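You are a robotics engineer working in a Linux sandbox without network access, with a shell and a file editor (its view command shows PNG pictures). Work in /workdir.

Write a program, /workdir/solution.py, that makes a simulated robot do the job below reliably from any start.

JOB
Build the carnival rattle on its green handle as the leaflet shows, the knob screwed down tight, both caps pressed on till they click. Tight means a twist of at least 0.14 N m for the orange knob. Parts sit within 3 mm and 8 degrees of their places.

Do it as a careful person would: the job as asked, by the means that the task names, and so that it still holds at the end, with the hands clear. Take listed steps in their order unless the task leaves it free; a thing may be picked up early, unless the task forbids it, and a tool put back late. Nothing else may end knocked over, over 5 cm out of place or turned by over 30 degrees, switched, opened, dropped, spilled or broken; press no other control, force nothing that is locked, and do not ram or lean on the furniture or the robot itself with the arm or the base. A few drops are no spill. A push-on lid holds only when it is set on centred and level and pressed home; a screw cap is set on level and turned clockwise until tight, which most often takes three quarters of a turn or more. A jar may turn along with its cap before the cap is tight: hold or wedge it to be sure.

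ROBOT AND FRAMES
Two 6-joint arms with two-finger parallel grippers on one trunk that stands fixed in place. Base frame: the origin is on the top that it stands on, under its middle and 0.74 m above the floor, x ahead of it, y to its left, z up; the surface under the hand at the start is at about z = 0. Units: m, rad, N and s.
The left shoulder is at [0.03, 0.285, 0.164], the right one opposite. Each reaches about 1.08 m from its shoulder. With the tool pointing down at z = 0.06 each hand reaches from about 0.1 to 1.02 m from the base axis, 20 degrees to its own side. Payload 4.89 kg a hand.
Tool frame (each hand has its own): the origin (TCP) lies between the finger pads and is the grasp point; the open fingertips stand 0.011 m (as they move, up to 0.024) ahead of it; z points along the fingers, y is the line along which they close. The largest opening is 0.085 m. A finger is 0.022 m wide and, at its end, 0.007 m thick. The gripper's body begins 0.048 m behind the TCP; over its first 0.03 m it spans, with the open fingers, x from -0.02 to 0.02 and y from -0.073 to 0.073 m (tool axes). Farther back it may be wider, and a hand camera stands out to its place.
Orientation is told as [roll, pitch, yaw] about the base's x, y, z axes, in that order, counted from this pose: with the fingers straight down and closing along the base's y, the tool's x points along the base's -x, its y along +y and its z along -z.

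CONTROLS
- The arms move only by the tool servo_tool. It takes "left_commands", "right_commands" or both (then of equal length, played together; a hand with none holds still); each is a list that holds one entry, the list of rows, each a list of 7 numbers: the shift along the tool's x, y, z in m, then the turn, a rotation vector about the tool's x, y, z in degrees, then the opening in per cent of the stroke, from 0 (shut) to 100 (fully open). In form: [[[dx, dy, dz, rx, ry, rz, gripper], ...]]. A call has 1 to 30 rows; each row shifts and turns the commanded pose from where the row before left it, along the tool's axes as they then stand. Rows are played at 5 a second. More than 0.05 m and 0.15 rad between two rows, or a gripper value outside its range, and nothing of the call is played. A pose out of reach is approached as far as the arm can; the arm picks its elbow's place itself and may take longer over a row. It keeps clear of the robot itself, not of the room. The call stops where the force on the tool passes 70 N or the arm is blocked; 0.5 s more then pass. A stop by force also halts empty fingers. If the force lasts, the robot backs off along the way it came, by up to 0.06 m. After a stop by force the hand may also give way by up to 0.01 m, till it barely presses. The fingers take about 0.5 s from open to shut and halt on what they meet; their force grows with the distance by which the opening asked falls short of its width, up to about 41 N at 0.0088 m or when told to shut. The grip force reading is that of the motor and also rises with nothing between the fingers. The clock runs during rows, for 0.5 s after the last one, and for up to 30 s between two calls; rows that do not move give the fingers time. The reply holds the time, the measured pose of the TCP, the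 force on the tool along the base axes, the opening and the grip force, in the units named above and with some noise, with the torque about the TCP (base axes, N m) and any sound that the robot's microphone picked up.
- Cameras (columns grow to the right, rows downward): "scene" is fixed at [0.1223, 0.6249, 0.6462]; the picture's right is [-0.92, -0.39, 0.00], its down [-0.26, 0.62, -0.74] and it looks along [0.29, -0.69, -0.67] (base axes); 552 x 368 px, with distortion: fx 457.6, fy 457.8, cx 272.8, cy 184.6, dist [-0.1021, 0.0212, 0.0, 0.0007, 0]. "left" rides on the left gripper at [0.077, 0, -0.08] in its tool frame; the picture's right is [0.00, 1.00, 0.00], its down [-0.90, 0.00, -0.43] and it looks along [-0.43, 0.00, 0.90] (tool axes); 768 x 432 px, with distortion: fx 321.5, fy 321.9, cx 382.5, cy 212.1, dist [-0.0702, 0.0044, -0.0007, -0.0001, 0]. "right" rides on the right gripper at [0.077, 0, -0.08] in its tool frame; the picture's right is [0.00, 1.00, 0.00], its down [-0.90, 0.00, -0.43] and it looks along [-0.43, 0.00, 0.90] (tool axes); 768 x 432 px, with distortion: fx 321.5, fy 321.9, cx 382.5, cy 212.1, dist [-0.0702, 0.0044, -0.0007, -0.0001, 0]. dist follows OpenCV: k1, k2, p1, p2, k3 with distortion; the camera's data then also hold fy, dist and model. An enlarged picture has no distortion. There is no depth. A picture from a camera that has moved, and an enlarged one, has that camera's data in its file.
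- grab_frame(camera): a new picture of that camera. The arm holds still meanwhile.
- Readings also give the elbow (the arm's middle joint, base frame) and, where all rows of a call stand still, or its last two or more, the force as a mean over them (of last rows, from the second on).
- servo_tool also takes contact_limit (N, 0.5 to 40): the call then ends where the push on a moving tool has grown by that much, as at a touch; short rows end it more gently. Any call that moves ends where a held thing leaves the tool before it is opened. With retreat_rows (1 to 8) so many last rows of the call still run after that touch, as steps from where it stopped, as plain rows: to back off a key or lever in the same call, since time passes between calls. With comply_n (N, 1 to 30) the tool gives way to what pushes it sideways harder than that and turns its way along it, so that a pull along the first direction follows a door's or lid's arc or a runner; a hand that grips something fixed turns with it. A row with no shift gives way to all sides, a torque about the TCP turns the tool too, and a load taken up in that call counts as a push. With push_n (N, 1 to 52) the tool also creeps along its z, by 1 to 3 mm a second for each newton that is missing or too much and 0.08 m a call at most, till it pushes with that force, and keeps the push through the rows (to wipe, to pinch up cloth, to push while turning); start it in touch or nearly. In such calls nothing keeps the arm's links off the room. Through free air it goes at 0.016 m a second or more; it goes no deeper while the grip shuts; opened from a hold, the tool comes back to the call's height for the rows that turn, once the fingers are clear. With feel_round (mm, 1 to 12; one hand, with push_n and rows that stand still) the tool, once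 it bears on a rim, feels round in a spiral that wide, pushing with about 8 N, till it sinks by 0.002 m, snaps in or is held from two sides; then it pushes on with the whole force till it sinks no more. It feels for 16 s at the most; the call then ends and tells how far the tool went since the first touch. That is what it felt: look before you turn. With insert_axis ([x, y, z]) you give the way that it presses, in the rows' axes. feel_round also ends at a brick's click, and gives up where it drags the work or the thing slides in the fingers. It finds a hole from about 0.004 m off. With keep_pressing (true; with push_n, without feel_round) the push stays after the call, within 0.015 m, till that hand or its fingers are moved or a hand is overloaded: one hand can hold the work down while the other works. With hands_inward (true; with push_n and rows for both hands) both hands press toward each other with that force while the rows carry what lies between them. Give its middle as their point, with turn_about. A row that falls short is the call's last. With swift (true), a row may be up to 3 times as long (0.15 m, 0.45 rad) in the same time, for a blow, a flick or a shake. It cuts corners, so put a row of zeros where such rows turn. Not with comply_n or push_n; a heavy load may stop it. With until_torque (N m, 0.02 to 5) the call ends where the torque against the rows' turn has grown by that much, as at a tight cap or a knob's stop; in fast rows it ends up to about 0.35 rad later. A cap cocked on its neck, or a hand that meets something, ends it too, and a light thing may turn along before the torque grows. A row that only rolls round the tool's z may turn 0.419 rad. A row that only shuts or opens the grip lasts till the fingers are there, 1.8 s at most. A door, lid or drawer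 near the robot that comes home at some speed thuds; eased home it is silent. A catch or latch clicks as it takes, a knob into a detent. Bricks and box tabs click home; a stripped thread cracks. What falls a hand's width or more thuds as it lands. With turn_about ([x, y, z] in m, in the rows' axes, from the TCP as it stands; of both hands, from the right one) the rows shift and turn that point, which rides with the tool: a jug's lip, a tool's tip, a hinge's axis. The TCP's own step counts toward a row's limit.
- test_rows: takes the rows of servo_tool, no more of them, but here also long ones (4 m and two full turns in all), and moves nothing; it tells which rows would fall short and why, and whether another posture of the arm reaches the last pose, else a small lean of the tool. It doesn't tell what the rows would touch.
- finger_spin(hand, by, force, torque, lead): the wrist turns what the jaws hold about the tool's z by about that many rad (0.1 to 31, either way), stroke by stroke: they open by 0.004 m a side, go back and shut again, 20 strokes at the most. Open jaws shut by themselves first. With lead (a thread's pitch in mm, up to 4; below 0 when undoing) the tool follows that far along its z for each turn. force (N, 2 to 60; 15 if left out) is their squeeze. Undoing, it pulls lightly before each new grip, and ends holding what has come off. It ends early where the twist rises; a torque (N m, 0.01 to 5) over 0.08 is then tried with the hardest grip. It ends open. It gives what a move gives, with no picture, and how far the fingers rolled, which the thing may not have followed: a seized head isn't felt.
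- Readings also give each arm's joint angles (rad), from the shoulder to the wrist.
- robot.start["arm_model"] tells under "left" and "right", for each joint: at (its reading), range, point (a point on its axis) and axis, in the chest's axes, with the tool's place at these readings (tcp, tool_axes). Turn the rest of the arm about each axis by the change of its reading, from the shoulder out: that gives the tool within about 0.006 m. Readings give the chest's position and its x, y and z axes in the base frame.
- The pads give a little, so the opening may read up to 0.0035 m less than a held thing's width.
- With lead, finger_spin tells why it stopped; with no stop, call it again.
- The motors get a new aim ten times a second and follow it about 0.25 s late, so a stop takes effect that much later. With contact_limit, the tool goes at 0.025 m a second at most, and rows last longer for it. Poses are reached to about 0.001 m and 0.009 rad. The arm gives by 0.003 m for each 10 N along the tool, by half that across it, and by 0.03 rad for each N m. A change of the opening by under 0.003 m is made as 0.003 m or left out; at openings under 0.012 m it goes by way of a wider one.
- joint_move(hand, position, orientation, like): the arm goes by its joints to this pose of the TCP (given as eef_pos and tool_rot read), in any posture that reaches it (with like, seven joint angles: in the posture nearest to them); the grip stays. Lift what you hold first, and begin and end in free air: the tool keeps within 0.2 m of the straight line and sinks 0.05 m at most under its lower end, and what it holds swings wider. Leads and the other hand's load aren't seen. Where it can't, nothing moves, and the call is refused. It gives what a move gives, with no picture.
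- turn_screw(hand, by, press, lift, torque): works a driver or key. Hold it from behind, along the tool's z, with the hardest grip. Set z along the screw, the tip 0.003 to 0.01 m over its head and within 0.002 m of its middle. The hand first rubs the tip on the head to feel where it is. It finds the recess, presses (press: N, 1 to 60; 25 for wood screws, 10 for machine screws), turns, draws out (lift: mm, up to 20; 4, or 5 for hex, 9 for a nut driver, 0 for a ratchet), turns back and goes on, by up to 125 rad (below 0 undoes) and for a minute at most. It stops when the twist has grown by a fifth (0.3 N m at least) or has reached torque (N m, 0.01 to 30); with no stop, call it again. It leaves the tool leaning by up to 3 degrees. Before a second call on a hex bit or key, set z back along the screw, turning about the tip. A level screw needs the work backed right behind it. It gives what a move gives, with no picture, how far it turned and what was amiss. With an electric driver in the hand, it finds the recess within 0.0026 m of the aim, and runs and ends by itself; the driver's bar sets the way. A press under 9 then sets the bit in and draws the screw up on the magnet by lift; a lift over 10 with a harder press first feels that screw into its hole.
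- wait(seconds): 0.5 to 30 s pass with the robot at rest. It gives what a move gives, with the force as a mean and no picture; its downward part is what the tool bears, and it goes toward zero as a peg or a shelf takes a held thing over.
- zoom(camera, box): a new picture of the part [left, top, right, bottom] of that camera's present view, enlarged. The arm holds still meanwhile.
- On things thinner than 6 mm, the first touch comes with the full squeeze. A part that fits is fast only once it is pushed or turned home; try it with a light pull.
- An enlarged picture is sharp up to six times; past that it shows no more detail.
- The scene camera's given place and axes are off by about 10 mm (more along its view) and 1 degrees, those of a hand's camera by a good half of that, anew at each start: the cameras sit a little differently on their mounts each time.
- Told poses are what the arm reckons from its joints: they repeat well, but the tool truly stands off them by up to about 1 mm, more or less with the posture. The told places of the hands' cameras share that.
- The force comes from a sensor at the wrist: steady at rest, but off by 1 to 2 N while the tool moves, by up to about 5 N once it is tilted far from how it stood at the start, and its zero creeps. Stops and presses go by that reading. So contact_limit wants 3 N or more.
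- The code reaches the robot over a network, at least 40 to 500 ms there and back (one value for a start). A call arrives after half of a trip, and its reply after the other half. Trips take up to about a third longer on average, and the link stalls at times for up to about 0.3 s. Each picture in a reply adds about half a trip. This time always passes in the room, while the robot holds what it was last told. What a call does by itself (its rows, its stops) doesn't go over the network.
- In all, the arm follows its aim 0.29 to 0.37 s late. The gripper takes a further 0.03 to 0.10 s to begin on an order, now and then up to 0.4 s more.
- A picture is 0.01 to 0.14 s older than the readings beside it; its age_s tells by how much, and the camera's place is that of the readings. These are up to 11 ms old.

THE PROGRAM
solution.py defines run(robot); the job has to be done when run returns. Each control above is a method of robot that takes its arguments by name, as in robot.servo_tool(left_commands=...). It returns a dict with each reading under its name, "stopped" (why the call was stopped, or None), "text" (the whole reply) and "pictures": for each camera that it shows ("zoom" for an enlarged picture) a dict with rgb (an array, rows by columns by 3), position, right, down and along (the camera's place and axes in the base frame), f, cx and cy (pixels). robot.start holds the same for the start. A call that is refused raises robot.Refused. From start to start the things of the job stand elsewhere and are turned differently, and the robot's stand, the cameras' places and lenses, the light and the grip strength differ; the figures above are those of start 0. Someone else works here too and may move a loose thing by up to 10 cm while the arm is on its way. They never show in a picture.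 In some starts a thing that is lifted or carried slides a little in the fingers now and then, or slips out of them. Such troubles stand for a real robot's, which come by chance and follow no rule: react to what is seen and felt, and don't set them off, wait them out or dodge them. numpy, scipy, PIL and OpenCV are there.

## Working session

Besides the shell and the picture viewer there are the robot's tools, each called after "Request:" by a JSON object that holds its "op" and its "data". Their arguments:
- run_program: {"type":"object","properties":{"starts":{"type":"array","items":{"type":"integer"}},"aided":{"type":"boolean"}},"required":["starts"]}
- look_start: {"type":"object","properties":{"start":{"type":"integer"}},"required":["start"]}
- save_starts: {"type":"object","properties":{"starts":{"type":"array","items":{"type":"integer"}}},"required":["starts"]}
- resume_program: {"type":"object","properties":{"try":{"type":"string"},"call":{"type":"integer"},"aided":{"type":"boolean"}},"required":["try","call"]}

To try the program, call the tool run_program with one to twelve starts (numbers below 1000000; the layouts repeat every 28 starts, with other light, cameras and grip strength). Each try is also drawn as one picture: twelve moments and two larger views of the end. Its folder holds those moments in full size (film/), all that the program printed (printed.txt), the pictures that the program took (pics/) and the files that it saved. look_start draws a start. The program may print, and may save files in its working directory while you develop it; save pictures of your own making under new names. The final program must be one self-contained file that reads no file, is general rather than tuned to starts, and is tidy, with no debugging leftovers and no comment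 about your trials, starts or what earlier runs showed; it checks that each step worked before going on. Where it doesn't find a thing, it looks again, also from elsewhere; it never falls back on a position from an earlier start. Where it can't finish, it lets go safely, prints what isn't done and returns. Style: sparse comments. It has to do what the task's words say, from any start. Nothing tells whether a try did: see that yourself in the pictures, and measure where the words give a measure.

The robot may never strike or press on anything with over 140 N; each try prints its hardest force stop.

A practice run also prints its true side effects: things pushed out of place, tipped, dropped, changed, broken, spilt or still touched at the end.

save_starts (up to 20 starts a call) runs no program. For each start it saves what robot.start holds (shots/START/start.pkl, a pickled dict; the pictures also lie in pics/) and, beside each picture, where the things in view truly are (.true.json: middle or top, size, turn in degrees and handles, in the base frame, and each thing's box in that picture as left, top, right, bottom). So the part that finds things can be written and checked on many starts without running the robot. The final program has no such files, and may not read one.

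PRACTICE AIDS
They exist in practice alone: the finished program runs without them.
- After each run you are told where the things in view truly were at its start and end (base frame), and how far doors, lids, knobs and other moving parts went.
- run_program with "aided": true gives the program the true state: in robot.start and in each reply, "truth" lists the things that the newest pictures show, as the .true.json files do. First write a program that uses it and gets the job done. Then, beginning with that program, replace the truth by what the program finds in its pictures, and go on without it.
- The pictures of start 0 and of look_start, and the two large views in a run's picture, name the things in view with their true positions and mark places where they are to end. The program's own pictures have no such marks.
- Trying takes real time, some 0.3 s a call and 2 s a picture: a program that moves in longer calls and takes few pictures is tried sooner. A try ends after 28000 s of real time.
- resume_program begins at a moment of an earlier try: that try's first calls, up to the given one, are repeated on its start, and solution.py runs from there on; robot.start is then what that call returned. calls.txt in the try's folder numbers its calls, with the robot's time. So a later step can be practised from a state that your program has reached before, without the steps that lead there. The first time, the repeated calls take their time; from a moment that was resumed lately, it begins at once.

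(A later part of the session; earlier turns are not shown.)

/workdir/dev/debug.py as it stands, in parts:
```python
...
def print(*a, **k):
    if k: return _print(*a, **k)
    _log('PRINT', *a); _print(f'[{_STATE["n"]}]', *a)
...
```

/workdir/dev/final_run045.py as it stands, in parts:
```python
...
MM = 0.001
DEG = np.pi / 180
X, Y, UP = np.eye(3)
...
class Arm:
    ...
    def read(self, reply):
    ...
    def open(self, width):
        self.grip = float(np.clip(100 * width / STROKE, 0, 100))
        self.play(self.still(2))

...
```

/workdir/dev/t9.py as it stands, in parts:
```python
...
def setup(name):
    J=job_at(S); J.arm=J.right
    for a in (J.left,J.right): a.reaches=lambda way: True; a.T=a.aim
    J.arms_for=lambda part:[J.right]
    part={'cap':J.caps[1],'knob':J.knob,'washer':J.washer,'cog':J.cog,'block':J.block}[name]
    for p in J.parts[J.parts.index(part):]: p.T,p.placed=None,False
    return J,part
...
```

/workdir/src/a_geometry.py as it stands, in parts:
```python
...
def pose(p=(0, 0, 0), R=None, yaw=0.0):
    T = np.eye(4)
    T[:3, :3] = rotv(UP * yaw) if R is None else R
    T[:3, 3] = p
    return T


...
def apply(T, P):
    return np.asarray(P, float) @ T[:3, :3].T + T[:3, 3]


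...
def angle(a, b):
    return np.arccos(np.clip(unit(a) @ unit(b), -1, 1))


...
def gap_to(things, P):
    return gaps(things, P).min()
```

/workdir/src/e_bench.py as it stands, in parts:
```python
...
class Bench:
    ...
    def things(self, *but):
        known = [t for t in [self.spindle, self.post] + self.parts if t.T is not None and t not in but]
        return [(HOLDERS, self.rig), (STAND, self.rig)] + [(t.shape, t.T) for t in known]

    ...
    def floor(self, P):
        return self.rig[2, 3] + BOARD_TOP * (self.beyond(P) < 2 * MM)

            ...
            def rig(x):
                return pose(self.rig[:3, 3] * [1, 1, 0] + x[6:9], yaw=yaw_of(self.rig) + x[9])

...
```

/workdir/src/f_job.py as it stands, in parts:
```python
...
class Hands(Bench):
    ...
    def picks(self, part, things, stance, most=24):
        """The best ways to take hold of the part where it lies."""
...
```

```bash
cd /workdir && cat src/e_bench.py; diff src_v8/f_job.py src/f_job.py
```

```text
# ---------------------------------------------------------------- what stands where

# Where the camera goes to look for parts, and the corners of the area that is searched, in the rig frame.
LOOKOUTS = [(0.05, 0.06, 0.40), (0.20, 0.11, 0.38), (-0.12, 0.11, 0.38), (0.06, -0.03, 0.36), (0.06, 0.15, 0.40)]
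AREA = np.array([(-0.42, -0.2), (0.48, 0.24)])
BOARD_SPOTS = [(x, y, BOARD_TOP) for x in np.linspace(-0.2, 0.3, 26) for y in np.linspace(-0.05, 0.1, 9)]


def blobs(view, like, z, least, most):
    """Patches of a picture by their area on the level z, largest first: (middle, heading of the long side)."""
    _, labels, stats, _ = cv2.connectedComponentsWithStats((like > 0.5).astype(np.uint8))
    pixel = ((view.T[2, 3] - z) / view.f) ** 2
    found = []
    for k in 1 + np.argsort(-stats[1:, 4]):
        if least < stats[k, 4] * pixel < most:
            P = view.onto(np.argwhere(labels == k)[:, ::-1], z)
            long = np.linalg.eigh(np.cov(P[:, :2].T))[1][:, 1]
            found.append((P.mean(0), np.arctan2(long[1], long[0])))
    return found


def dark_on_wood(view, rig):
    """Whether a picture has the post's dark top and the board's brown where this pose of the rig puts them."""
    uv = view.project(apply(rig, BOARD_SPOTS + [(0.118, 0, 0.096)]))
    colours, seen = sample(view.smooth, uv[:, None])[:, 0], view.inside(uv)
    if not seen[-1] or seen.mean() < 0.6:
        return False
    red, _, blue = np.median(colours[seen], 0)
    return red > 1.25 * blue and colours[-1, 0] < 0.75 * red


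def pale_wood(view, rig):
    """The pixels that are a little yellower and paler than the board."""
    board = view.hsv[view.pixels(apply(rig, BOARD_SPOTS))]
    hue, strength, _ = cv2.split(view.hsv - np.median(board, 0)) if len(board) else cv2.split(0 * view.hsv)
    like = ((np.abs(hue - 7) < 4) & (np.abs(strength + 0.04) < 0.09)).astype(np.uint8)
    return cv2.morphologyEx(cv2.medianBlur(like, 3), cv2.MORPH_OPEN, np.ones((3, 3)))


def looks_wooden(view, rig, T):
    """Whether the tongue, if it lay at T, would show a little yellower than the board."""
    core = [(x, 0, z) for x in np.linspace(-0.052, 0.052, 20) for z in (-0.007, 0, 0.007)]
    board, own = (view.hsv[view.pixels(P)] for P in (apply(rig, BOARD_SPOTS), apply(T, core)))
    return len(board) < 5 or np.sum(np.abs(own[:, 0] - np.median(board[:, 0]) - 8.5) < 6) > 15


def level_sigma(part):
    return [4 * MM, 4 * MM, 0.6 * MM, 0.3 * DEG, 0.3 * DEG, 1e-4 if part.turns > 12 else 6 * DEG]


def right_way_up(view, part, T):
    """Whether the end that faces the camera shows a dark hole just if it should."""
    facing = unit(view.T[:3, 3] - T[:3, 3]) @ T[:3, 2]
    if not part.blind_hole or abs(facing) < 0.6:
        return True
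    z = np.sign(facing) * part.shape.hi[2]
    P = apply(T, [np.c_[circle(d * MM), np.full(32, z)] for d in (3, 9.5)])
    middle, around = np.median(sample(view.smooth, view.project(P)).sum(2), 1)
    return view.hidden(P[0]).any() or (middle < 0.72 * around) == (facing < 0)


class Bench:
    """Finds the rig and the parts with the hand cameras and keeps track of them."""

    def __init__(self, robot):
        self.robot = robot
        self.left, self.right = Arm(robot, 'left'), Arm(robot, 'right')
        self.arm = self.rig = None
        self.spindle, self.post = Thing(HANDLE), Thing(POST)
        self.parts = kit()
        self.blue, self.cog, self.block, self.tongue, self.checked, self.washer, self.knob, *self.caps = self.parts
        self.chance = np.random.default_rng(0)

    def things(self, *but):
        known = [t for t in [self.spindle, self.post] + self.parts if t.T is not None and t not in but]
        return [(HOLDERS, self.rig), (STAND, self.rig)] + [(t.shape, t.T) for t in known]

    def beyond(self, P):
        """How far the points lie outside the board's outline."""
        Q = apply(inv(self.rig), P)[..., :2]
        return np.maximum(Q - BOARD.hi[:2], BOARD.lo[:2] - Q).max(-1)

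    def floor(self, P):
        return self.rig[2, 3] + BOARD_TOP * (self.beyond(P) < 2 * MM)

    def hand(self, T=None):
        arm = self.arm
        T = arm.T if T is None else T
        return [(hand_shape(round(arm.width / MM)), T)] + ([(arm.part.shape, T @ arm.held)] if arm.part else [])

    def room(self, P, things):
        """The least distance of a set of points (or of each set) from the things; negative if too low or far out."""
        Q = apply(inv(self.rig), P)
        reach = max([BOARD.hi[1] + 0.015] + [apply(inv(self.rig) @ p.T, p.shape.corners)[:, 1].max() + 3 * MM
                                             for p in self.parts if p.T is not None])
        y, z = Q[..., 1], Q[..., 2]
        barred = np.any((z < 0.28) & (y > reach + 0.5 * z) | (z < MM) | (BOARD.distance(Q) < MM), -1, keepdims=True)
        gap, low = np.where(barred, -1.0, 8 * MM + 0 * z), (z < 0.18) & ~barred
        gap[low] = gaps(things, P[low])
        return gap.min(-1)

    def picture(self, points=None, *but):
        view = self.arm.view(points)
        view.screens = self.hand() + (self.things(*but) + [(BOARD_CORE, self.rig)] if self.rig is not None else [])
        return view

    def sight(self, T, points, screens):
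        """The share of the points that the camera would see with the tool at T."""
        camera = T @ self.arm.mount
        Q = apply(inv(camera), points)
        seen = np.all(np.abs(Q[:, :2]) < Q[:, 2:] * [1.1, 0.62], 1)
        for shape, S in screens:
            seen &= ~shape.blocks(apply(inv(S), points), apply(inv(S), camera[:3, 3]))
        return seen.mean()

    def other(self, arm):
        return self.left if arm is self.right else self.right

    def use(self, arm):
        if arm is not self.arm:
            self.other(arm).travel(self.other(arm).rest)
            self.arm = arm

    def nearer(self, point, slack=0.04):
        return self.left if point[1] > (-slack if self.arm is self.left else slack) else self.right

    def looking_down(self, eye):
        R = tool_rotation(0, Y * 22 * DEG)
        return pose(eye - R @ self.arm.mount[:3, 3], R)

    def look_down_from(self, eye):
        self.arm.grip = 100.0
        self.arm.attempt(*self.arm.route(self.arm.aim, self.looking_down(eye)))

    def find_rig(self):
        for eye in ((0.28, -0.03, 0.44), (0.25, -0.15, 0.44), (0.25, 0.12, 0.44), (0.42, 0, 0.48)):
            self.look_down_from(np.array(eye))
            view = self.picture()
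            found = []
            for at, _ in blobs(view, view.tint('green'), 0.09, 5e-5, 3e-3)[:8]:
                guesses = [pose(at * [1, 1, 0], yaw=a * DEG) for a in range(0, 360, 4)]
                guesses = [T for T in guesses if not view.hidden(apply(T, RIG.corners)).any()]
                found += [refine([view], RIG, T, [0.01, 0.01, 0.01, 0.01, 0.01, 0.05], (4, 3, 3))
                          for _, T in search(view, RIG, guesses, 0.025)[:3]]
            T, share = max((f for f in found if dark_on_wood(view, f[0])), key=lambda f: f[1], default=(None, 0))
            if share > 0.6:
                self.rig = self.spindle.T = self.post.T = pose(T[:3, 3] * [1, 1, 0], yaw=yaw_of(T))
                return
        raise Trouble('the stand with the handle was not found')

    def calibrate(self):
        """Finds how the camera sits on this hand, its colour cast and the rig's place, from pictures of the rig."""
        arm, s = self.arm, self.arm.side
        middle = np.array([0.06, 0, 0.06])
        stations = [((0.03, 0, 0.15), 0, (0, 0)), ((0, 0, 0.15), 90 * s, (0, 0)),
                    ((0.04, 0.03 * s, 0.2), 0, (-20 * s, 10)), ((0.04, 0, 0.15), -45 * s, (0, 25)),
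                    ((0, 0, 0.15), -90 * s, (0, 0))]
        shots, board = [], []
        arm.open(STROKE)
        for lift in (0, 0.03):
            for at, heading, lean in stations:
                R = tool_rotation(heading * DEG, np.r_[lean, 0] * DEG)
                arm.attempt(*arm.route(arm.aim, pose(apply(self.rig, middle) + at + UP * lift, R)))
                view = arm.view(apply(self.rig, corners(middle, (0.095, 0.035, 0.05))))
                view.screens = self.hand() + [(HANDLE, self.rig)]
                guesses = [nudged(self.rig, np.r_[0, 0, dz, 0, 0, a * DEG])
                           for dz in (-0.01, 0, 0.01) for a in (-1.5, 0, 1.5)]
                fits = [refine([view], RIG, T, [0.02] * 3 + [0.04] * 3, (10, 8, 5, 4, 3, 3))
                        for _, T in search(view, RIG, guesses, 0.03)[:3]]
                T, share = max(fits, key=lambda f: f[1], default=(None, 0))
                if share > 0.75:
                    shots.append((arm.T, inv(view.T) @ T @ pose(middle)))
                    board.extend(view.smooth[view.pixels(apply(T, BOARD_SPOTS))])
            if len(shots) < 5:
                continue

            def mount(x):
                return arm.mount @ pose(x[:3], rotv(x[3:6]))

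            def rig(x):
                return pose(self.rig[:3, 3] * [1, 1, 0] + x[6:9], yaw=yaw_of(self.rig) + x[9])

            def misfit(x):
                apart = [offset(T @ mount(x) @ seen, rig(x) @ pose(middle)) * [1, 1, 1, 0.1, 0.1, 0.1]
                         for T, seen in shots]
                return np.r_[np.ravel(apart), 0.4 * (x[8] - 0.3 * MM), 0.02 * x[:3], 0.01 * x[3:6]] / MM

            fit = least_squares(misfit, np.zeros(10), x_scale=MM, loss='soft_l1', f_scale=0.3)
            if np.median(np.abs(fit.fun)) < 0.4:
                arm.mount, arm.gains = mount(fit.x), arm.gains * BOARD_TONE / tone(np.array(board))
                self.rig = self.spindle.T = self.post.T = rig(fit.x)
                return
        raise Trouble(f'the {arm.name} camera could not be calibrated')

    def follow_rig(self):
        """Looks whether the board has been shifted; if so, all that stands on it has gone along."""
        self.look_down_from(apply(self.rig, (0.06, 0.13, 0.36)))
        view = self.picture(apply(self.rig, corners((0.06, 0, 0.06), (0.14, 0.08, 0.05))))
        view.screens = self.hand() + [(p.shape, p.T) for p in self.parts if p.placed and p.T is not None]
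        sigma = [3 * MM, 3 * MM, 0.1 * MM, 1e-4, 1e-4, DEG]
        hits = search(view, RIG, [self.rig @ turned(UP, a) for a in range(-12, 13, 2)], 0.05)[:3]
        fits = [refine([view], RIG, T, sigma) for T in [self.rig] + [T for _, T in hits]]
        T, share = max(fits, key=lambda f: f[1])
        if share > 0.6 and np.abs(apply(T, RIG.corners) - apply(self.rig, RIG.corners)).max() > 2 * MM:
            for thing in [self.spindle, self.post] + self.parts:
                thing.T = None if thing.T is None else T @ inv(self.rig) @ thing.T
            self.rig = T

    def surroundings(self, part, T, radius):
        size = part.shape.corners if part.long else corners(0, part.radius)
        return np.vstack([corners(P, radius * np.array([1, 1, 0])) for P in apply(T, size)])

    def plausible(self, part, T):
        P = apply(T, part.shape.points[::3])
        taken = any(np.linalg.norm((p.T - T)[:3, 3]) < 6 * MM for p in self.parts if p is not part and p.T is not None)
        sunk = (P[:, 2] - self.floor(P) * (self.beyond(P) < -3 * MM)).min() < -4 * MM
        return not (taken or sunk) and gap_to(self.things(part)[1:], P) > -2.9 * MM

    def propped(self, part, T):
        P = apply(T, part.shape.points[::3])
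        return gap_to(self.things(part), P) < 4 * MM or np.ptp(self.floor(P)) > 0

    def shown(self, views, part, T):
        hidden = min(view.hidden(apply(T, part.shape.points)).mean() for view in views)
        if part is self.tongue:
            stray = all(np.linalg.norm((T - self.rig @ S)[:3, 3]) > 8 * MM for S in (part.home, part.seat))
            if stray and not any(looks_wooden(view, self.rig, T) for view in views):
                return False
        return hidden < 0.75 and self.plausible(part, T) and all(right_way_up(view, part, T) for view in views)

    def glance(self, part, guesses, radius, best=0.6):
        """Looks for the part near the guesses, at their height, from where the camera is."""
        view = self.picture(self.surroundings(part, guesses[0], radius), part)
        part.T = None
        for _, T in search(view, part.shape, guesses, radius)[:6]:
            T, share = refine([view], part.shape, T, level_sigma(part), (12, 8, 5, 3, 3))
            if share > best and self.shown([view], part, T):
                part.T, best = T, share
            if best > 0.9:
                break
        return part.T is not None

    def two_views(self, part, T, radius):
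        """Enlarged pictures of a place from two sides from which little hides it."""
        self.use(self.nearer(T[:3, 3], 0.15))
        things, points = self.things(part) + [(BOARD_CORE, self.rig)], apply(T, part.shape.points[::5])
        worth = {}
        for k, r in product(range(8), (0.07, 0.12, 0.17)):
            eye = np.r_[T[:2, 3] + circle(2 * r, n=8)[k], 0.33]
            S = self.looking_down(eye)
            if self.room(apply(S, hand_points(85, True)), []) > 0 and eye[0] > 0.17:
                worth[tuple(eye)] = self.sight(S, points, things + [(hand_shape(85), S)]) - 0.15 * (r > 0.15)
        pairs = [(a, b) for a, b in combinations(worth, 2) if 0.12 < np.linalg.norm(np.subtract(a, b)) < 0.2]

        def merit(pair):
            crosswise = np.linalg.norm(np.cross(unit(np.subtract(*pair)), T[:3, 0]))
            return sum(map(worth.get, pair)) + 0.7 * part.long * min(crosswise, 0.8) + 0.1 * self.chance.random()

        views = []
        for eye in max(pairs, key=merit, default=()):
            self.look_down_from(np.array(eye))
            views.append(self.picture(self.surroundings(part, T, radius), part))
        return views

    def study(self, part, level, leaning, radius):
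        """Fits the part to two pictures, from groups of guesses; the leaning ones serve if no level one fits well."""
        views = self.two_views(part, level[0][0], radius)
        eyes = [view.T[:3, 3] for view in views]
        part.T, best = None, 0.6
        for k, guesses in enumerate(level + leaning if views else []):
            if k >= len(level) and best > 0.8:
                break
            hits = [sum((search(view, part.shape, [G], radius) for view in views), []) for G in guesses]
            for (_, A), (_, B) in sorted((h for h in hits if len(h) == 2), key=lambda h: -h[0][0] - h[1][0])[:4]:
                T = pose(meeting(eyes, [A[:3, 3], B[:3, 3]]), A[:3, :3])
                over = part.bottom(T) - self.floor(T[:3, 3])
                for lying in (False, True)[:1 + (k < len(level) and abs(over) < 0.012)]:
                    sigma = level_sigma(part) if lying else [3 * MM] * 3 + [6 * DEG] * 3
                    F, share = refine(views, part.shape, shifted(T, -UP * over * lying), sigma, (14, 10, 7, 5, 3, 3))
                    if lying:
                        F, share = shifted(F, UP * (self.floor(T[:3, 3]) - part.bottom(F))), share + 0.12
                    if share > best and (lying or self.propped(part, F)) and self.shown(views, part, F):
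                        part.T, best = F, share
        return part.T is not None

    def rests(self, part, at, heading):
        """Groups of poses in which the part may lie at a place: the level ones, upright first, and leaning ones."""
        ways = [pose()] + part.sides
        if part.long:
            headings = [heading + np.add.outer([0, 180], [0, -2, 2, -4, 4]).ravel() * DEG] * len(ways)
            slants = [rotv(UP * (heading + a * DEG)) @ rotv(Y * pitch * DEG)
                      for a in np.add.outer([0, 180], range(-9, 10, 3)).ravel()
                      for pitch in np.outer([1, -1], (8, 17, 26, 36, 47, 58)).ravel()]
            leaning = [[pose(at, R) @ way for R in slants] for way in ways[:2]]
        else:
            headings = [np.arange(0, 360 / (part.turns if abs(way[2, 2]) > 0.9 else 1), 7.5) * DEG for way in ways]
            leaning = [[pose(at, rotv(np.r_[lean, 0]) @ rotv(UP * a)) @ way
                        for a in turns[::2] for lean in circle(48 * DEG, n=6)] for way, turns in zip(ways, headings)]
        return [[pose(at, yaw=a) @ way for a in turns] for way, turns in zip(ways, headings)], leaning

    def landing(self, part, eye, through):
        """Where on a ray the part would lie, and whether on some thing rather than on the board or the table."""
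        ray = eye + np.outer(np.arange(0.17, -0.002, -MM) - eye[2], (through - eye) / (through - eye)[2])
        free = np.all([shape.distance(apply(inv(T), ray)) > 0 for shape, T in self.things()], 0)
        met = np.argmin(free & (ray[:, 2] > self.floor(ray)))
        return ray[max(0, met + round(1.3 * part.shape.lo[2] / MM))], not free[met]

    def patches(self, view, part):
        """Places in a wide picture that have the part's colour, each with its heading."""
        like = view.tint(part.colour) if part.colour else pale_wood(view, self.rig)
        area = np.prod(np.sort(part.shape.hi - part.shape.lo)[1:])
        if part is self.checked:
            like = cv2.morphologyEx(like, cv2.MORPH_CLOSE, np.ones((9, 9)))
        found = []
        for at, heading in blobs(view, like, 0.02, 0.15 * area, 5 * area):
            at, on_thing = self.landing(part, view.T[:3, 3], at)
            local = apply(inv(self.rig), at)[:2]
            if np.all((local > AREA[0]) & (local < AREA[1])) and (part.fell is not None or not on_thing):
                found.append((on_thing, len(found), at, heading))
        return [hint[2:] for hint in sorted(found)[:3]]

    def outlines(self, view, part):
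        """Places in a wide picture that show the outline of the part lying flat, each with its heading."""
        way, reach = part.sides[0] if part is self.tongue else pose(), 0.07 if part.long else 0.035
        tiles = apply(self.rig, list(product(*[np.arange(a + reach, b, 1.8 * reach) for a, b in AREA.T], [0])))
        tiles[:, 2] = self.floor(tiles)
        plates = [p.T for p in (self.blue, self.checked) if p.T is not None]
        tiles = np.vstack([tiles] + [apply(T, [(x, 0, 0.003) for x in (-0.05, 0, 0.05)]) for T in plates])
        guesses = [pose(P - UP * part.bottom(way), yaw=a * DEG) @ way
                   for P in tiles for a in range(0, 180, 3 if part.long else 180)]
        view.screens, found = [], []
        for _, T in search(view, part.shape, guesses, reach):
            if all(np.linalg.norm(T[:3, 3] - at) > reach / 2 for at, _ in found) and self.plausible(part, T):
                found.append((T[:3, 3], yaw_of(T)))
            if len(found) == 3:
                break
        return found

    def spot(self, view, part):
        """Looks for the part from where a wide picture was taken; returns the places that need a closer look."""
        if part.home is not None:
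            home = self.rig @ part.home
            if self.sight(self.arm.T, apply(home, part.shape.points), self.hand()) < 0.7 and part.fell is None:
                return []
            if self.glance(part, [home], 6 * MM):
                return []
        hints = [] if part is self.washer else self.patches(view, part)
        if part.home is not None and not hints:
            hints = self.outlines(view, part)
        if part.fell is not None:
            under = self.landing(part, part.fell[:3, 3] + UP, part.fell[:3, 3])[0], yaw_of(part.fell)
            return hints[:1] + [under] + hints[1:]
        for at, heading in hints:
            if part is not self.tongue and not -6 * MM < self.beyond(at) < part.radius:
                upright = self.rests(part, np.r_[at[:2], self.floor(at) - part.shape.lo[2]], heading)[0][0]
                if self.glance(part, upright, 0.012 + part.radius / 10, 0.8):
                    return []
        return hints

    def scan(self):
        """Looks from one place after another till every part is found."""
        for eye in LOOKOUTS:
            missing = sorted((p for p in self.parts if p.T is None), key=lambda p: -p.radius)
            if not missing:
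                return
            eye = apply(self.rig, eye) + self.chance.uniform(-0.015, 0.015, 3)
            self.use(self.nearer(eye, 0.15))
            self.look_down_from(eye)
            wide = self.picture()
            for part, hints in [(p, self.spot(wide, p)) for p in missing]:
                any(self.study(part, *self.rests(part, *hint), 0.016 + part.radius / 3) for hint in hints)
9a10,11
> FINGERTIPS = np.array([(x, y * (7.6 if back < 7 else 14), tip(0) / MM - back) for back in (0, 7, 14, 21)
>                        for x in np.linspace(-11, 11, 7) for y in np.linspace(-1, 1, 5)]) * MM
335c337
<         """Free ways along which to slide the part, each with its cost: to room for the hand, not off the board."""
---
>         """Directions in which the part can slide, each with lengths and their costs: low where it is easy to grip."""
337,338c339,343
<         hands = [apply(part.T @ plan.take, hand_points(round(plan.width / MM) + 16, True)) + UP * 2 * MM
<                  for plan in sorted(self.grasps(part, any_way), key=lambda plan: plan.cost)[:30:3]]
---
>         plans = sorted(self.grasps(part, any_way), key=lambda plan: plan.cost)
>         plans = plans[::len(plans) // 250 + 1]
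>         hands = [apply(part.T @ plan.take, hand_points(round(plan.width / MM) + 10, True)) for plan in plans]
>         hands = np.array([hand[np.linspace(0, len(hand) - 1, 600).astype(int)] for hand in hands]).reshape(-1, 600, 3)
>         efforts = np.array([plan.cost - plans[0].cost for plan in plans])
345c350
<                     - sum(0.7 for hand in hands if self.room(hand + shift, things) > 6 * MM)
---
>                     + efforts[self.room(hands + shift + UP * 2 * MM, things) > 3 * MM].min(initial=7)
349d353
<         found, now = [], cost(0 * X)
351c355,356
<             for length in (0.012, 0.02, 0.03, 0.045, 0.07, 0.1, 0.14):
---
>             stops = []
>             for length in (0.008, 0.014, 0.022, 0.032, 0.045, 0.07, 0.1, 0.14):
355,356c360,381
<                 found.append((way * length, cost(way * length)))
<         return [option for option in found if option[1] < now - 0.2] or found
---
>                 stops.append((length, cost(way * length)))
>             if stops:
>                 yield way, stops
> 
>     def behind(self, part, way, n=2500):
>         """Random poses of the shut hand with the fingertips low behind the part, and a cost for each."""
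>         P, middle, across = apply(part.T, part.shape.points), part.T[:3, 3], np.cross(UP, way)
>         axis, lean, off, quarter = self.chance.uniform((0, 0, -1, 0), (2 * np.pi, 1, 1, 4), (n, 1, 4)).transpose(2, 0, 1)
>         lean = MOST_LEAN * lean ** 0.4
>         R = tool_rotation(axis + quarter // 1 * np.pi / 2, lean * (X * np.cos(axis) + Y * np.sin(axis)))
>         tips = FINGERTIPS @ R.transpose(0, 2, 1)
>         rise = tips[..., 2] - tips[..., 2].min(1, keepdims=True)
>         low = rise < P[:, 2].max() - self.floor(middle)
>         at = middle - (tips * low[..., None]).sum(1) / low.sum(1, keepdims=True)
>         at += across * off * max(7 * MM, 0.35 * np.ptp(P @ across))
>         at[:, 2] = self.floor(middle) + 2 * MM - tips[..., 2].min(1)
>         lanes = middle @ across + np.arange(-0.11, 0.11, MM)
>         rear = [(P @ way)[np.abs(P @ across - lane) < 2 * MM].min(initial=9) for lane in lanes]
>         tips += at[:, None]
>         at -= way * (np.where(low, tips @ way - np.interp(tips @ across, lanes, rear), -9).max(1) + 3 * MM)[:, None]
>         askew = np.abs(way @ R)[:, :2].min(1)
>         return R, at, (lean + np.abs(off))[:, 0] + 2 * askew + 100 * (np.linalg.norm(at - middle, axis=1) > 0.2)
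359,382c384,394
<         """Ways to slide the part with the shut fingertips, best first: start, shift, and whether they bear on it."""
<         things, P, middle = self.things(part), apply(part.T, part.shape.points[::5]), part.T[:3, 3]
<         shifts, options = self.shifts(part, things), []
<         for shift, cost in islice(cycle(shifts), 6000):
<             on_top, off = self.chance.random() < 0.35, self.chance.uniform(-1, 1)
<             lean = 50 * DEG * self.chance.random() ** 0.5
<             R = tool_rotation(np.arctan2(shift[1], shift[0]) + self.chance.integers(4) * np.pi / 2,
<                               rotv(UP * self.chance.integers(16) * np.pi / 8) @ Y * lean)
<             cost += lean + abs(off) + on_top * (1 + 3 * (lean > 30 * DEG)) + self.arm.awkward(pose(middle, R))
<             options.append((cost, R, shift, on_top, off))
<         tips = np.array([(x, y, tip(0)) for x in np.linspace(-0.011, 0.011, 7) for y in np.linspace(-0.0076, 0.0076, 5)])
<         steps = np.arange(0, 1.4 * part.radius + 0.03, 2 * MM)
<         for _, R, shift, on_top, off in sorted(options, key=lambda option: option[0]):
<             way, ends = unit(shift), tips @ R.T
<             across, back = np.cross(UP, way), UP if on_top else -way
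<             spot = middle + across * off * max(9 * MM, 0.35 * np.ptp(P @ across)) + way * 0.2 * np.ptp(P @ way)
<             ends = ends[ends[:, 2] < ends[:, 2].min() + (2.5 * MM if on_top else 0.6 * np.ptp(P[:, 2]))]
<             T = pose(np.r_[spot[:2] - ends[:, :2].mean(0), self.floor(spot) + 2 * MM - ends[:, 2].min()], R)
<             near = hand_shape(0, 4).distance(apply(inv(T), P - np.outer(steps, back)[:, None])).min(1) < 2.5 * MM
<             T, shift = shifted(T, back * steps[near].max(initial=0) + back * 2 * MM), shift + way * 3 * MM * (not on_top)
<             stations = [shifted(T, shift * k - UP * 2 * MM * on_top) for k in (1, 0, 0.5, 0.25, 0.75)]
<             free = (self.way_room(S, 0, things, roughly) > 0.8 * MM for roughly in (True, False) for S in stations)
<             if near.any() and all(free) and self.way_room(T, 0, [(part.shape, part.T)]) > MM:
<                 yield T, shift, on_top
---
>         """Ways to push the part with the shut fingertips, best first, as the tool's first pose and its shift."""
>         things, options = self.things(part), []
>         for way, stops in self.shifts(part, things):
>             R, at, costs = self.behind(part, way)
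>             hands = hand_points(0, True) @ R.transpose(0, 2, 1) + at[:, None]
>             free = np.flatnonzero((self.room(hands, things) > MM) & (costs < 100))[:150]
>             for length, cost in stops:
>                 shift = way * (length + 3 * MM)
>                 free = free[self.room(hands[free] + shift, things) > MM]
>                 options += [(cost + costs[k], pose(at[k], R[k]), shift) for k in free]
>         return [(T, shift, cost) for cost, T, shift in options]
385,387c397,408
<         """Pushes or draws a part that cannot be gripped where it lies into the open; tells whether there was a way."""
<         for arm in [] if self.arm.part or part.T[2, 3] > 0.06 else self.arms_for(part):
<             for T, shift, on_top in islice(self.strokes(part), 25):
---
>         """Pushes a part that cannot be gripped where it lies into the open; tells whether there was a way."""
>         if self.arm.part or part.T[2, 3] > 0.06:
>             return False
>         things, strokes = self.things(part), self.strokes(part)
> 
>         def clear(T, shift):
>             return (all(self.way_room(shifted(T, shift * k), 0, things) > 0.8 * MM for k in (1, 0, 0.5, 0.25, 0.75))
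>                     and self.way_room(T, 0, [(part.shape, part.T)]) > MM)
> 
>         for arm in self.arms_for(part):
>             strokes.sort(key=lambda stroke: stroke[2] + arm.awkward(stroke[0]))
>             for T, shift, _ in islice((stroke for stroke in strokes if clear(*stroke[:2])), 25):
389,399c410
<                     arm.grip = 0.0
<                     arm.travel(backed(T, APPROACH), gently=True)
<                     arm.exit = arm.aim[:3, 3]
<                     arm.move(shifted(T, UP * MM), step=5 * MM, contact_limit=6)
<                     arm.touch_down()
<                     for _ in range(2):
<                         start = shifted(arm.T, UP * (-1.3 if on_top else 0.6) * MM)
<                         end = pose(np.r_[(T[:3, 3] + shift)[:2], start[2, 3]], T[:3, :3])
<                         arm.attempt(start)
<                         if arm.attempt(end, step=4 * MM, contact_limit=4):
<                             break
---
>                     self.push(T, shift)
405a417,430
> 
>     def push(self, T, shift):
>         """Sets the shut fingertips down at T and moves them along, just over the surface."""
>         arm = self.arm
>         arm.grip = 0.0
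>         arm.travel(backed(T, APPROACH), gently=True)
>         arm.exit = arm.aim[:3, 3]
>         arm.move(shifted(T, UP * MM), step=5 * MM, contact_limit=6)
>         arm.touch_down()
>         for _ in range(2):
>             z = max(arm.T[2, 3] + 0.6 * MM, T[2, 3] - 4 * MM)
>             arm.attempt(pose(np.r_[arm.T[:2, 3], z], T[:3, :3]))
>             if arm.attempt(pose(np.r_[(T[:3, 3] + shift)[:2], z], T[:3, :3]), step=4 * MM, contact_limit=4):
>                 return
```

View /workdir/start0/pics/000_scene.png

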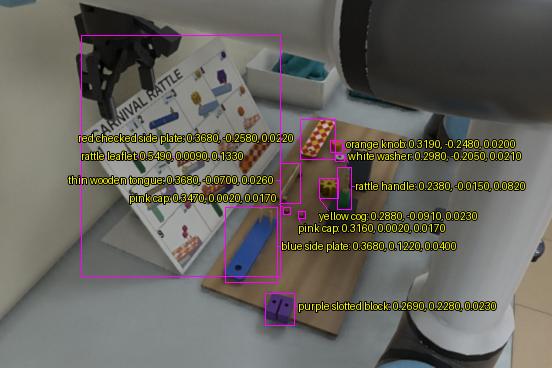

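```bash
cd /workdir && cat src/d_arm.py dev/lib.py dev/e_map.py; ls runs | tail -30; nproc
```

```text
# ---------------------------------------------------------------- an arm

CLEAR_HEIGHT = 0.185
APPROACH = 0.07
WRIST = 0.195


class Arm:
    def __init__(self, robot, name):
        self.robot, self.name = robot, name
        self.side = 1 if name == 'left' else -1
        self.grip = 100.0
        self.sounds = ''
        self.read(robot.start)
        self.aim = self.T
        self.lens = robot.start['pictures'][name]
        self.gains = ROOM_TONE / tone(self.lens['rgb'])
        u, _, v = np.linalg.svd(np.stack([self.lens[k] for k in ('right', 'down', 'along')], 1))
        self.mount = inv(self.T) @ pose(self.lens['position'], u @ v)
        self.base = np.array(robot.start['arm_model'][name]['point'][0])
        self.rest = pose((0.42, 0.68 * self.side, 0.38), DOWN)
        self.part = self.held = self.exit = None

    def read(self, reply):
        self.T = pose(reply[self.name + '_eef_pos'],
                      Rotation.from_euler('xyz', reply[self.name + '_tool_rot']).as_matrix() @ DOWN)
        self.width = reply[self.name + '_grip_width']
        self.force = np.array(reply[self.name + '_wrist_force'])
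        self.sounds += ' '.join(line for line in reply.get('text', '').split('\n') if line.startswith('heard'))
        self.reply = reply
        return reply

    def rows(self, way, step, turn=0.14):
        rows, A = [], self.aim
        for B in way:
            shift, spin, R = B[:3, 3] - A[:3, 3], logr(inv(A) @ B), A[:3, :3]
            n = max(1, int(np.ceil(max(np.linalg.norm(shift) / step, np.linalg.norm(spin) / turn))))
            for _ in range(n):
                rows.append([float(v) for v in (*(shift @ R / n), *(spin / n / DEG), self.grip)])
                R = R @ rotv(spin / n)
            A = B
        return rows

    def still(self, n=1):
        return [[0, 0, 0, 0, 0, 0, self.grip]] * n

    def play(self, rows, **options):
        """Returns why the rows were stopped, or None."""
        for k in range(0, len(rows), 30):
            reply = self.read(self.robot.servo_tool(**{self.name + '_commands': [rows[k:k + 30]]}, **options))
            if self.part and self.width < 1.2 * MM:
                part, self.part, self.aim = self.part, None, self.T
                part.fell = self.T @ self.held
                raise Trouble(f'the {part.name} slipped out of the fingers')
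            if reply['stopped']:
                self.aim = self.T
                return reply['stopped']
        return None

    def attempt(self, *way, step=0.04, **options):
        """Moves along the poses; tells whether the last one was reached."""
        if self.play(self.rows(way, step) + self.still(), **options):
            return False
        miss = offset(self.T, way[-1])
        reached = np.linalg.norm(miss[:3]) < 4 * MM and np.linalg.norm(miss[3:]) < 2 * DEG
        self.aim = nudged(way[-1], miss / 2) if reached else self.T
        return reached

    def move(self, *way, **options):
        if not self.attempt(*way, **options):
            raise Trouble(f'the {self.name} arm did not arrive: {self.reply["stopped"]}')

    def heading(self, T):
        """The tool's turn about its own axis, within the range that the wrist can cover."""
        R = rotv(swing(T[:3, 2], -UP)) @ T[:3, :3] @ DOWN
        middle = -self.side * np.pi / 4
        return middle + wrap(yaw_of(R) - middle)

    def cramped(self, P, least):
        """How much nearer than least the points come to the arm's base."""
        return max(0, least - np.linalg.norm((P - self.base)[..., :2], axis=-1).min())

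    def awkward(self, T):
        """A cost for wrist turns far from the middle of the range, for leaning, and for a wrist near the arm's base."""
        turn = abs(self.heading(T) + self.side * np.pi / 4)
        cramped = self.cramped(apply(T, [-UP * WRIST, -UP * (WRIST + APPROACH)]), 0.248)
        return 0.1 * turn ** 2 + (turn > 140 * DEG) + max(0, angle(T[:3, 2], -UP) - 0.3) + 200 * cramped

    def raised(self, T):
        """T, or the pose over it at which the hand and its load clear everything."""
        load = [apply(self.held, self.part.shape.corners)] if self.part else []
        outline = np.vstack([hand_points(round(self.width / MM), True)] + load)
        return shifted(T, UP * max(0, CLEAR_HEIGHT - apply(T, outline)[:, 2].min()))

    def route(self, *stations):
        """Up, across and down."""
        keys = [np.r_[T[:3, 3], swing(-UP, T[:3, 2]), self.heading(T)] for T in stations]
        way = [self.raised(pose(q[:3], tool_rotation(q[6], q[3:6])))
               for a, b in zip(keys, keys[1:]) for q in np.linspace(a, b, 2 + int(np.abs(b - a)[3:].max()))]
        way = [T for T, before in zip(way, [stations[0]] + way) if np.abs(T - before).max() > 1e-4]
        return way if way and np.abs(way[-1] - stations[-1]).max() < 1e-4 else way + [stations[-1]]

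    def travel(self, goal, gently=False):
        """Goes to the goal over the top of everything, by a detour if the straight way is out of reach."""
        detours = [[pose((x, y * self.side, 0.3), tool_rotation(self.heading(goal) * share))]
                   for x, y, share in ((0.36, 0.1, 0.5), (0.34, 0.3, 0), (0.4, -0.1, 1))]
        for via in [[]] + detours:
            way = self.route(self.aim, *via, goal)
            if via and not self.reaches(way):
                continue
            descent = [way.pop()] if gently and len(way) > 1 and way[-2][2, 3] > goal[2, 3] + MM else []
            if self.attempt(*way):
                return self.move(*descent, step=5 * MM, contact_limit=8) if descent else None
            if self.reply['stopped']:
                break
        raise Trouble(f'the {self.name} arm could not get there')

    def withdraw(self):
        """Lets go of all but a carried part, backs out the way it came and rises clear."""
        if self.part is None and self.grip == 0 and self.width > 1.2 * MM:
            self.open(self.width + 8 * MM)
        if self.exit is not None:
            way = self.exit - self.aim[:3, 3]
            self.attempt(shifted(self.aim, way * 0.02 / max(0.02, np.linalg.norm(way))), step=5 * MM)
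            self.attempt(pose(self.exit, self.aim[:3, :3]), step=0.02)
            self.exit = None
        if self.raised(self.aim)[2, 3] > self.aim[2, 3] + MM:
            self.attempt(self.raised(self.aim))

    def reaches(self, way):
        rows = self.rows(way, 4, np.pi)
        try:
            return 'every row is in reach' in self.robot.test_rows(**{self.name + '_commands': [rows]})['text']
        except self.robot.Refused:
            return False

    def settle(self, goal, points, within):
        """Comes at the goal anew till the points (tool frame) stand that near to their places, sideways."""
        for k in range(12):
            if np.linalg.norm((apply(self.T, points) - apply(goal, points))[:, :2], axis=1).max() < within * (1 + k / 12):
                return
            away = nudged(goal, np.array([2 * MM, 2 * MM, 2 * MM, DEG, DEG, DEG]) * [(-1) ** k, (-1) ** k, 1, 0, 0, 1])
            self.move(away, away, goal)

    def open(self, width):
        self.grip = float(np.clip(100 * width / STROKE, 0, 100))
        self.play(self.still(2))

    def lower(self, z, limit, step=2 * MM):
        """Goes straight down to the height z; tells whether something was met before."""
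        bearing = self.force[2] + 0.6 * limit
        for _ in range(3):
            if self.T[2, 3] < z + 0.6 * MM:
                break
            self.attempt(shifted(self.aim, UP * (z - self.T[2, 3])), step=step, contact_limit=limit)
            if self.reply['stopped'] or self.force[2] > bearing:
                return True
        return False

    def touch_down(self):
        """Brings the fingertips lightly onto the surface just under them."""
        self.attempt(shifted(self.aim, -UP * 8 * MM), step=MM, contact_limit=4)

    def press(self, force, keep=False):
        """Pushes along the tool with that force, then eases off."""
        self.play(self.still(6), push_n=force)
        if not keep:
            self.play(self.still(4), push_n=3)
        self.aim = self.T

    def spin(self, by, torque):
        """Turns what lies between the fingers along its thread; returns why that stopped, or None."""
        reply = self.read(self.robot.finger_spin(hand=self.name, by=by, force=15, torque=torque, lead=float(np.sign(by))))
        self.aim, self.grip = self.T, 100 * self.width / STROKE
        return reply['stopped']

    def view(self, points=None):
        """A picture of the whole field, or an enlarged one round the points."""
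        lens, camera = self.lens, self.T @ self.mount
        K = np.array([[lens['f'], 0, lens['cx']], [0, lens.get('fy', lens['f']), lens['cy']], [0, 0, 1]], float)
        dist = np.array(lens.get('dist', np.zeros(5)), float)
        size = np.array(lens['rgb'].shape[1::-1])
        if points is None:
            rgb = self.robot.grab_frame(camera=self.name)['pictures'][self.name]['rgb']
            wide = np.round(size * 1.15).astype(int)
            flat = np.array([[lens['f'], 0, wide[0] / 2], [0, lens['f'], wide[1] / 2], [0, 0, 1]])
            maps = cv2.initUndistortRectifyMap(K, dist, None, flat, tuple(wide), cv2.CV_32FC1)
            return View({'rgb': cv2.remap(rgb, *maps, cv2.INTER_LINEAR), 'f': lens['f'],
                         'cx': wide[0] / 2, 'cy': wide[1] / 2}, camera, self.gains)
        Q = apply(inv(camera), points)
        Q = np.c_[np.clip(Q[:, :2] / np.maximum(Q[:, 2:], 0.01), -1.5, 1.5), np.ones(len(Q))]
        uv = cv2.projectPoints(Q, np.zeros(3), np.zeros(3), K, dist)[0][:, 0]
        half = np.clip(np.ptp(uv, axis=0) / 2, size / 12, size / 2 - 1)
        mid = np.clip((uv.min(0) + uv.max(0)) / 2, half, size - 1 - half)
        window = [int(v) for v in (*(mid - half), *(mid + half))]
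        return View(self.robot.zoom(camera=self.name, box=window)['pictures']['zoom'], camera, self.gains)
import pickle,glob,sys,os,json,time
for _f in sorted(glob.glob('/workdir/src/*.py')): exec(compile(open(_f).read(),_f,'exec'))
np.set_printoptions(suppress=True,linewidth=200,precision=2)
def overlay(view,items,scale=1):
    im=np.clip(view.rgb*1.3,0,255).astype(np.uint8)
    if scale!=1: im=cv2.resize(im,None,fx=scale,fy=scale,interpolation=cv2.INTER_CUBIC)
    for shape,T in items:
        i,uv,n,rim=seen_edges(view,shape,T)
        for (u,v),r in zip((uv+.5)*scale-.5,rim): cv2.circle(im,(int(u*16),int(v*16)),14,(0,255,0) if r else (0,255,255),-1,cv2.LINE_AA,4)
    return im
def save(ims,cols=2,out='/tmp/m.png'):
    ims=list(ims)
    H=max(i.shape[0] for i in ims);W=max(i.shape[1] for i in ims)
    ims=[np.pad(i,((0,H-i.shape[0]),(0,W-i.shape[1]),(0,0))) for i in ims]
    while len(ims)%cols: ims.append(ims[0]*0)
    cv2.imwrite(out,np.vstack([np.hstack(ims[i:i+cols]) for i in range(0,len(ims),cols)])[...,::-1])
class FakeRobot:
    class Refused(Exception): pass
    def __init__(s,n=0): s.start=pickle.load(open(f'/workdir/shots/{n}/start.pkl','rb'))
def load_run(run):
    D=pickle.load(open(f'/workdir/runs/{run}/debug.pkl','rb'))
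    files=sorted(glob.glob(f'/workdir/runs/{run}/pics/*.png'),key=lambda f:int(os.path.basename(f).split('_')[0]))
    files=[f for f in files if not os.path.basename(f).startswith('000')]
    D['files']=dict(zip(sorted(D['views']),files[-len(D['views']):])) if len(files)>=len(D['views']) else None
    return D
def job_at(S):
    J=Job(FakeRobot(0));J.rig,J.spindle.T,J.post.T,J.arm=S['rig'],S.get('spindle',S.get('handle')),S.get('post',S['rig']),S['arm'] and getattr(J,S['arm'])
    for p,d in zip(J.parts,S['parts']): p.__dict__.update(d)
    for a,d in zip((J.left,J.right),S['arms']):
        a.gains=np.ones(3);a.__dict__.update({k:v for k,v in d.items() if k!='lens'});a.part=None if d['part'] is None else J.parts[d['part']]
        a.lens=dict(d['lens'],rgb=np.zeros(d['lens']['shape']))
    J.__dict__.update(S.get('extra',{}))
    return J
def view_at(D,n):
    d=D['views'][n];J=job_at(d['state']);J.arm.T,J.arm.width=d['tool'],d['w']
    rgb=cv2.imread(D['files'][n])[...,::-1].copy()
    if 'zoom' not in D['files'][n]:
        lens=J.arm.lens;K=np.array([[lens['f'],0,lens['cx']],[0,lens['fy'],lens['cy']],[0,0,1]],float)
        wide=np.round(np.array(rgb.shape[1::-1])*1.15).astype(int);flat=np.array([[lens['f'],0,wide[0]/2],[0,lens['f'],wide[1]/2],[0,0,1]])
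        rgb=cv2.remap(rgb,*cv2.initUndistortRectifyMap(K,np.array(lens['dist'],float),None,flat,tuple(wide),cv2.CV_32FC1),cv2.INTER_LINEAR)
    return J,View(dict(rgb=rgb,f=d['f'],cx=d['c'][0],cy=d['c'][1]),d['T'],J.arm.gains)

def experiment(robot):
    class Enough(Exception): pass
    def assemble(J):
        for a in (J.left, J.right): a.aim = a.T
        def arms_for(part):
            yield J.right
        J.arms_for = arms_for
        for p in J.parts:
            if not p.long and p is not J.washer: p.T = None
        for part in (J.caps[1], J.knob, J.block):
            _print(part.name, ' x = 160 200 240 280 320')
            for y in (20, -20, -55, -90, -125):
                row = []
                for x in (160, 200, 240, 280, 320):
                    P = apply(J.rig, (x * MM, y * MM, 0))
                    part.T = pose(np.r_[P[:2], J.floor(P) - part.shape.lo[2]], yaw=0.3)
                    seat = J.rig @ part.seat
                    n = _STATE['n']
                    how = 'D' if J.plan(part, upright, onto([seat @ turned(UP, 360 * k / part.turns) for k in range(part.turns)]), 0.008) else 'A' if J.plan(part, righting, onto(J.free_places(part))) else '-'
                    row.append(f'{how}{_STATE["n"] - n:<3d}({np.linalg.norm((P - J.right.base)[:2]) * 1e3:3.0f})')
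                _print(f'{y:5d}', ' '.join(row))
            part.T = None
        raise Enough
    Job.assemble = assemble
    with suppress(Enough):
        _run(robot)
039_start1006
039_start1007
039_start1008
039_start1009
039_start1010
039_start1011
039_start1012
040_start1004
040_start1005
041_start1004
042_start1004
043_start1004
044_start1004
045_start1013
045_start1014
045_start1015
045_start1016
045_start1017
045_start1018
045_start1019
045_start1020
045_start1021
045_start1022
045_start1023
045_start1024
046_start1023
047_start1023
048_start1023
049_start1023
050_start1023
2
```

```bash
cd /workdir && cat > dev/t10.py <<'EOF'
import sys
exec(open('/workdir/dev/t9.py').read().split('def case')[0])
if len(sys.argv)>2: exec(sys.argv[2])
def row(a):
    name,y=a
    out=[]
    for x in range(32,100,8):
        J,part=setup(name)
        P=apply(J.rig,(x*MM,y*MM,0)); part.T=pose(np.r_[P[:2],J.floor(P)-part.shape.lo[2]],yaw=0.3)
        if gap_to(J.things(part),apply(part.T,part.shape.points))<0.5*MM: out.append('  #  '); continue
        p=J.picks(part,J.things(part),righting,1)
        if not p: out.append('  .  '); continue
        z=J.rig[:3,:3].T@(part.T@p[0].take)[:3,2]
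        out.append(f'{"v" if z[1]<0 else "^"}{angle(z,-UP)/DEG:3.0f} ')
    return f'{y:4d} '+' '.join(out)
if __name__=='__main__':
    print('     '+' '.join(f'{x:4d} ' for x in range(32,100,8)))
    with Pool(2) as p:
        for r in p.imap(row,[(sys.argv[1],y) for y in range(32,-33,-8)]): print(r,flush=True)
EOF
export OMP_NUM_THREADS=1 OPENBLAS_NUM_THREADS=1; time python3 dev/t10.py cap; time python3 dev/t10.py cap "MOST_LEAN=68*DEG; TILTS=np.r_[TILTS,65*DEG,-65*DEG]"
```

```text
       32    40    48    56    64    72    80    88    96 
  32   .     .   v 32  v 32  v 32  v 32  v 45  v 45  v 45 
  24   .     .     .   v 32  v 32  v 32    .     .     .  
  16   .     .     .     .     .     .     .     .     .  
   8   .     .     .     .     .     .     .     .     .  
   0   .     .     .     .     .     .     .     .     .  
  -8   .     .     .   ^ 55    .     .     .     .     .  
 -16   .     .     .   ^ 32  ^ 55  ^ 55    .     .     .  
 -24   .     .   ^ 55  ^ 32  ^ 45  ^ 45  ^ 55    .     .  
 -32 ^ 55  ^ 55  ^ 21  ^ 32  ^ 32  ^ 32  ^ 32  ^ 21  ^ 55 
       32    40    48    56    64    72    80    88    96 
  32   .     .   v 32  v 32  v 32  v 32  v 45  v 45  v 45 
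  24   .     .     .   v 32  v 32  v 32    .     .     .  
  16   .     .     .     .     .     .     .     .     .  
   8   .     .     .     .     .     .     .     .     .  
   0   .     .     .     .     .     .     .     .     .  
  -8   .     .     .   ^ 65  ^ 65  ^ 65    .     .     .  
 -16   .     .     .   ^ 32  ^ 55  ^ 55    .     .     .  
 -24   .     .   ^ 65  ^ 32  ^ 45  ^ 45  ^ 65    .     .  
 -32 ^ 55  ^ 55  ^ 21  ^ 32  ^ 32  ^ 32  ^ 32  ^ 21  ^ 55 
real	4m29.606s
user	8m14.122s
sys	0m0.795s

real	4m35.054s
user	8m18.968s
sys	0m0.647s
```

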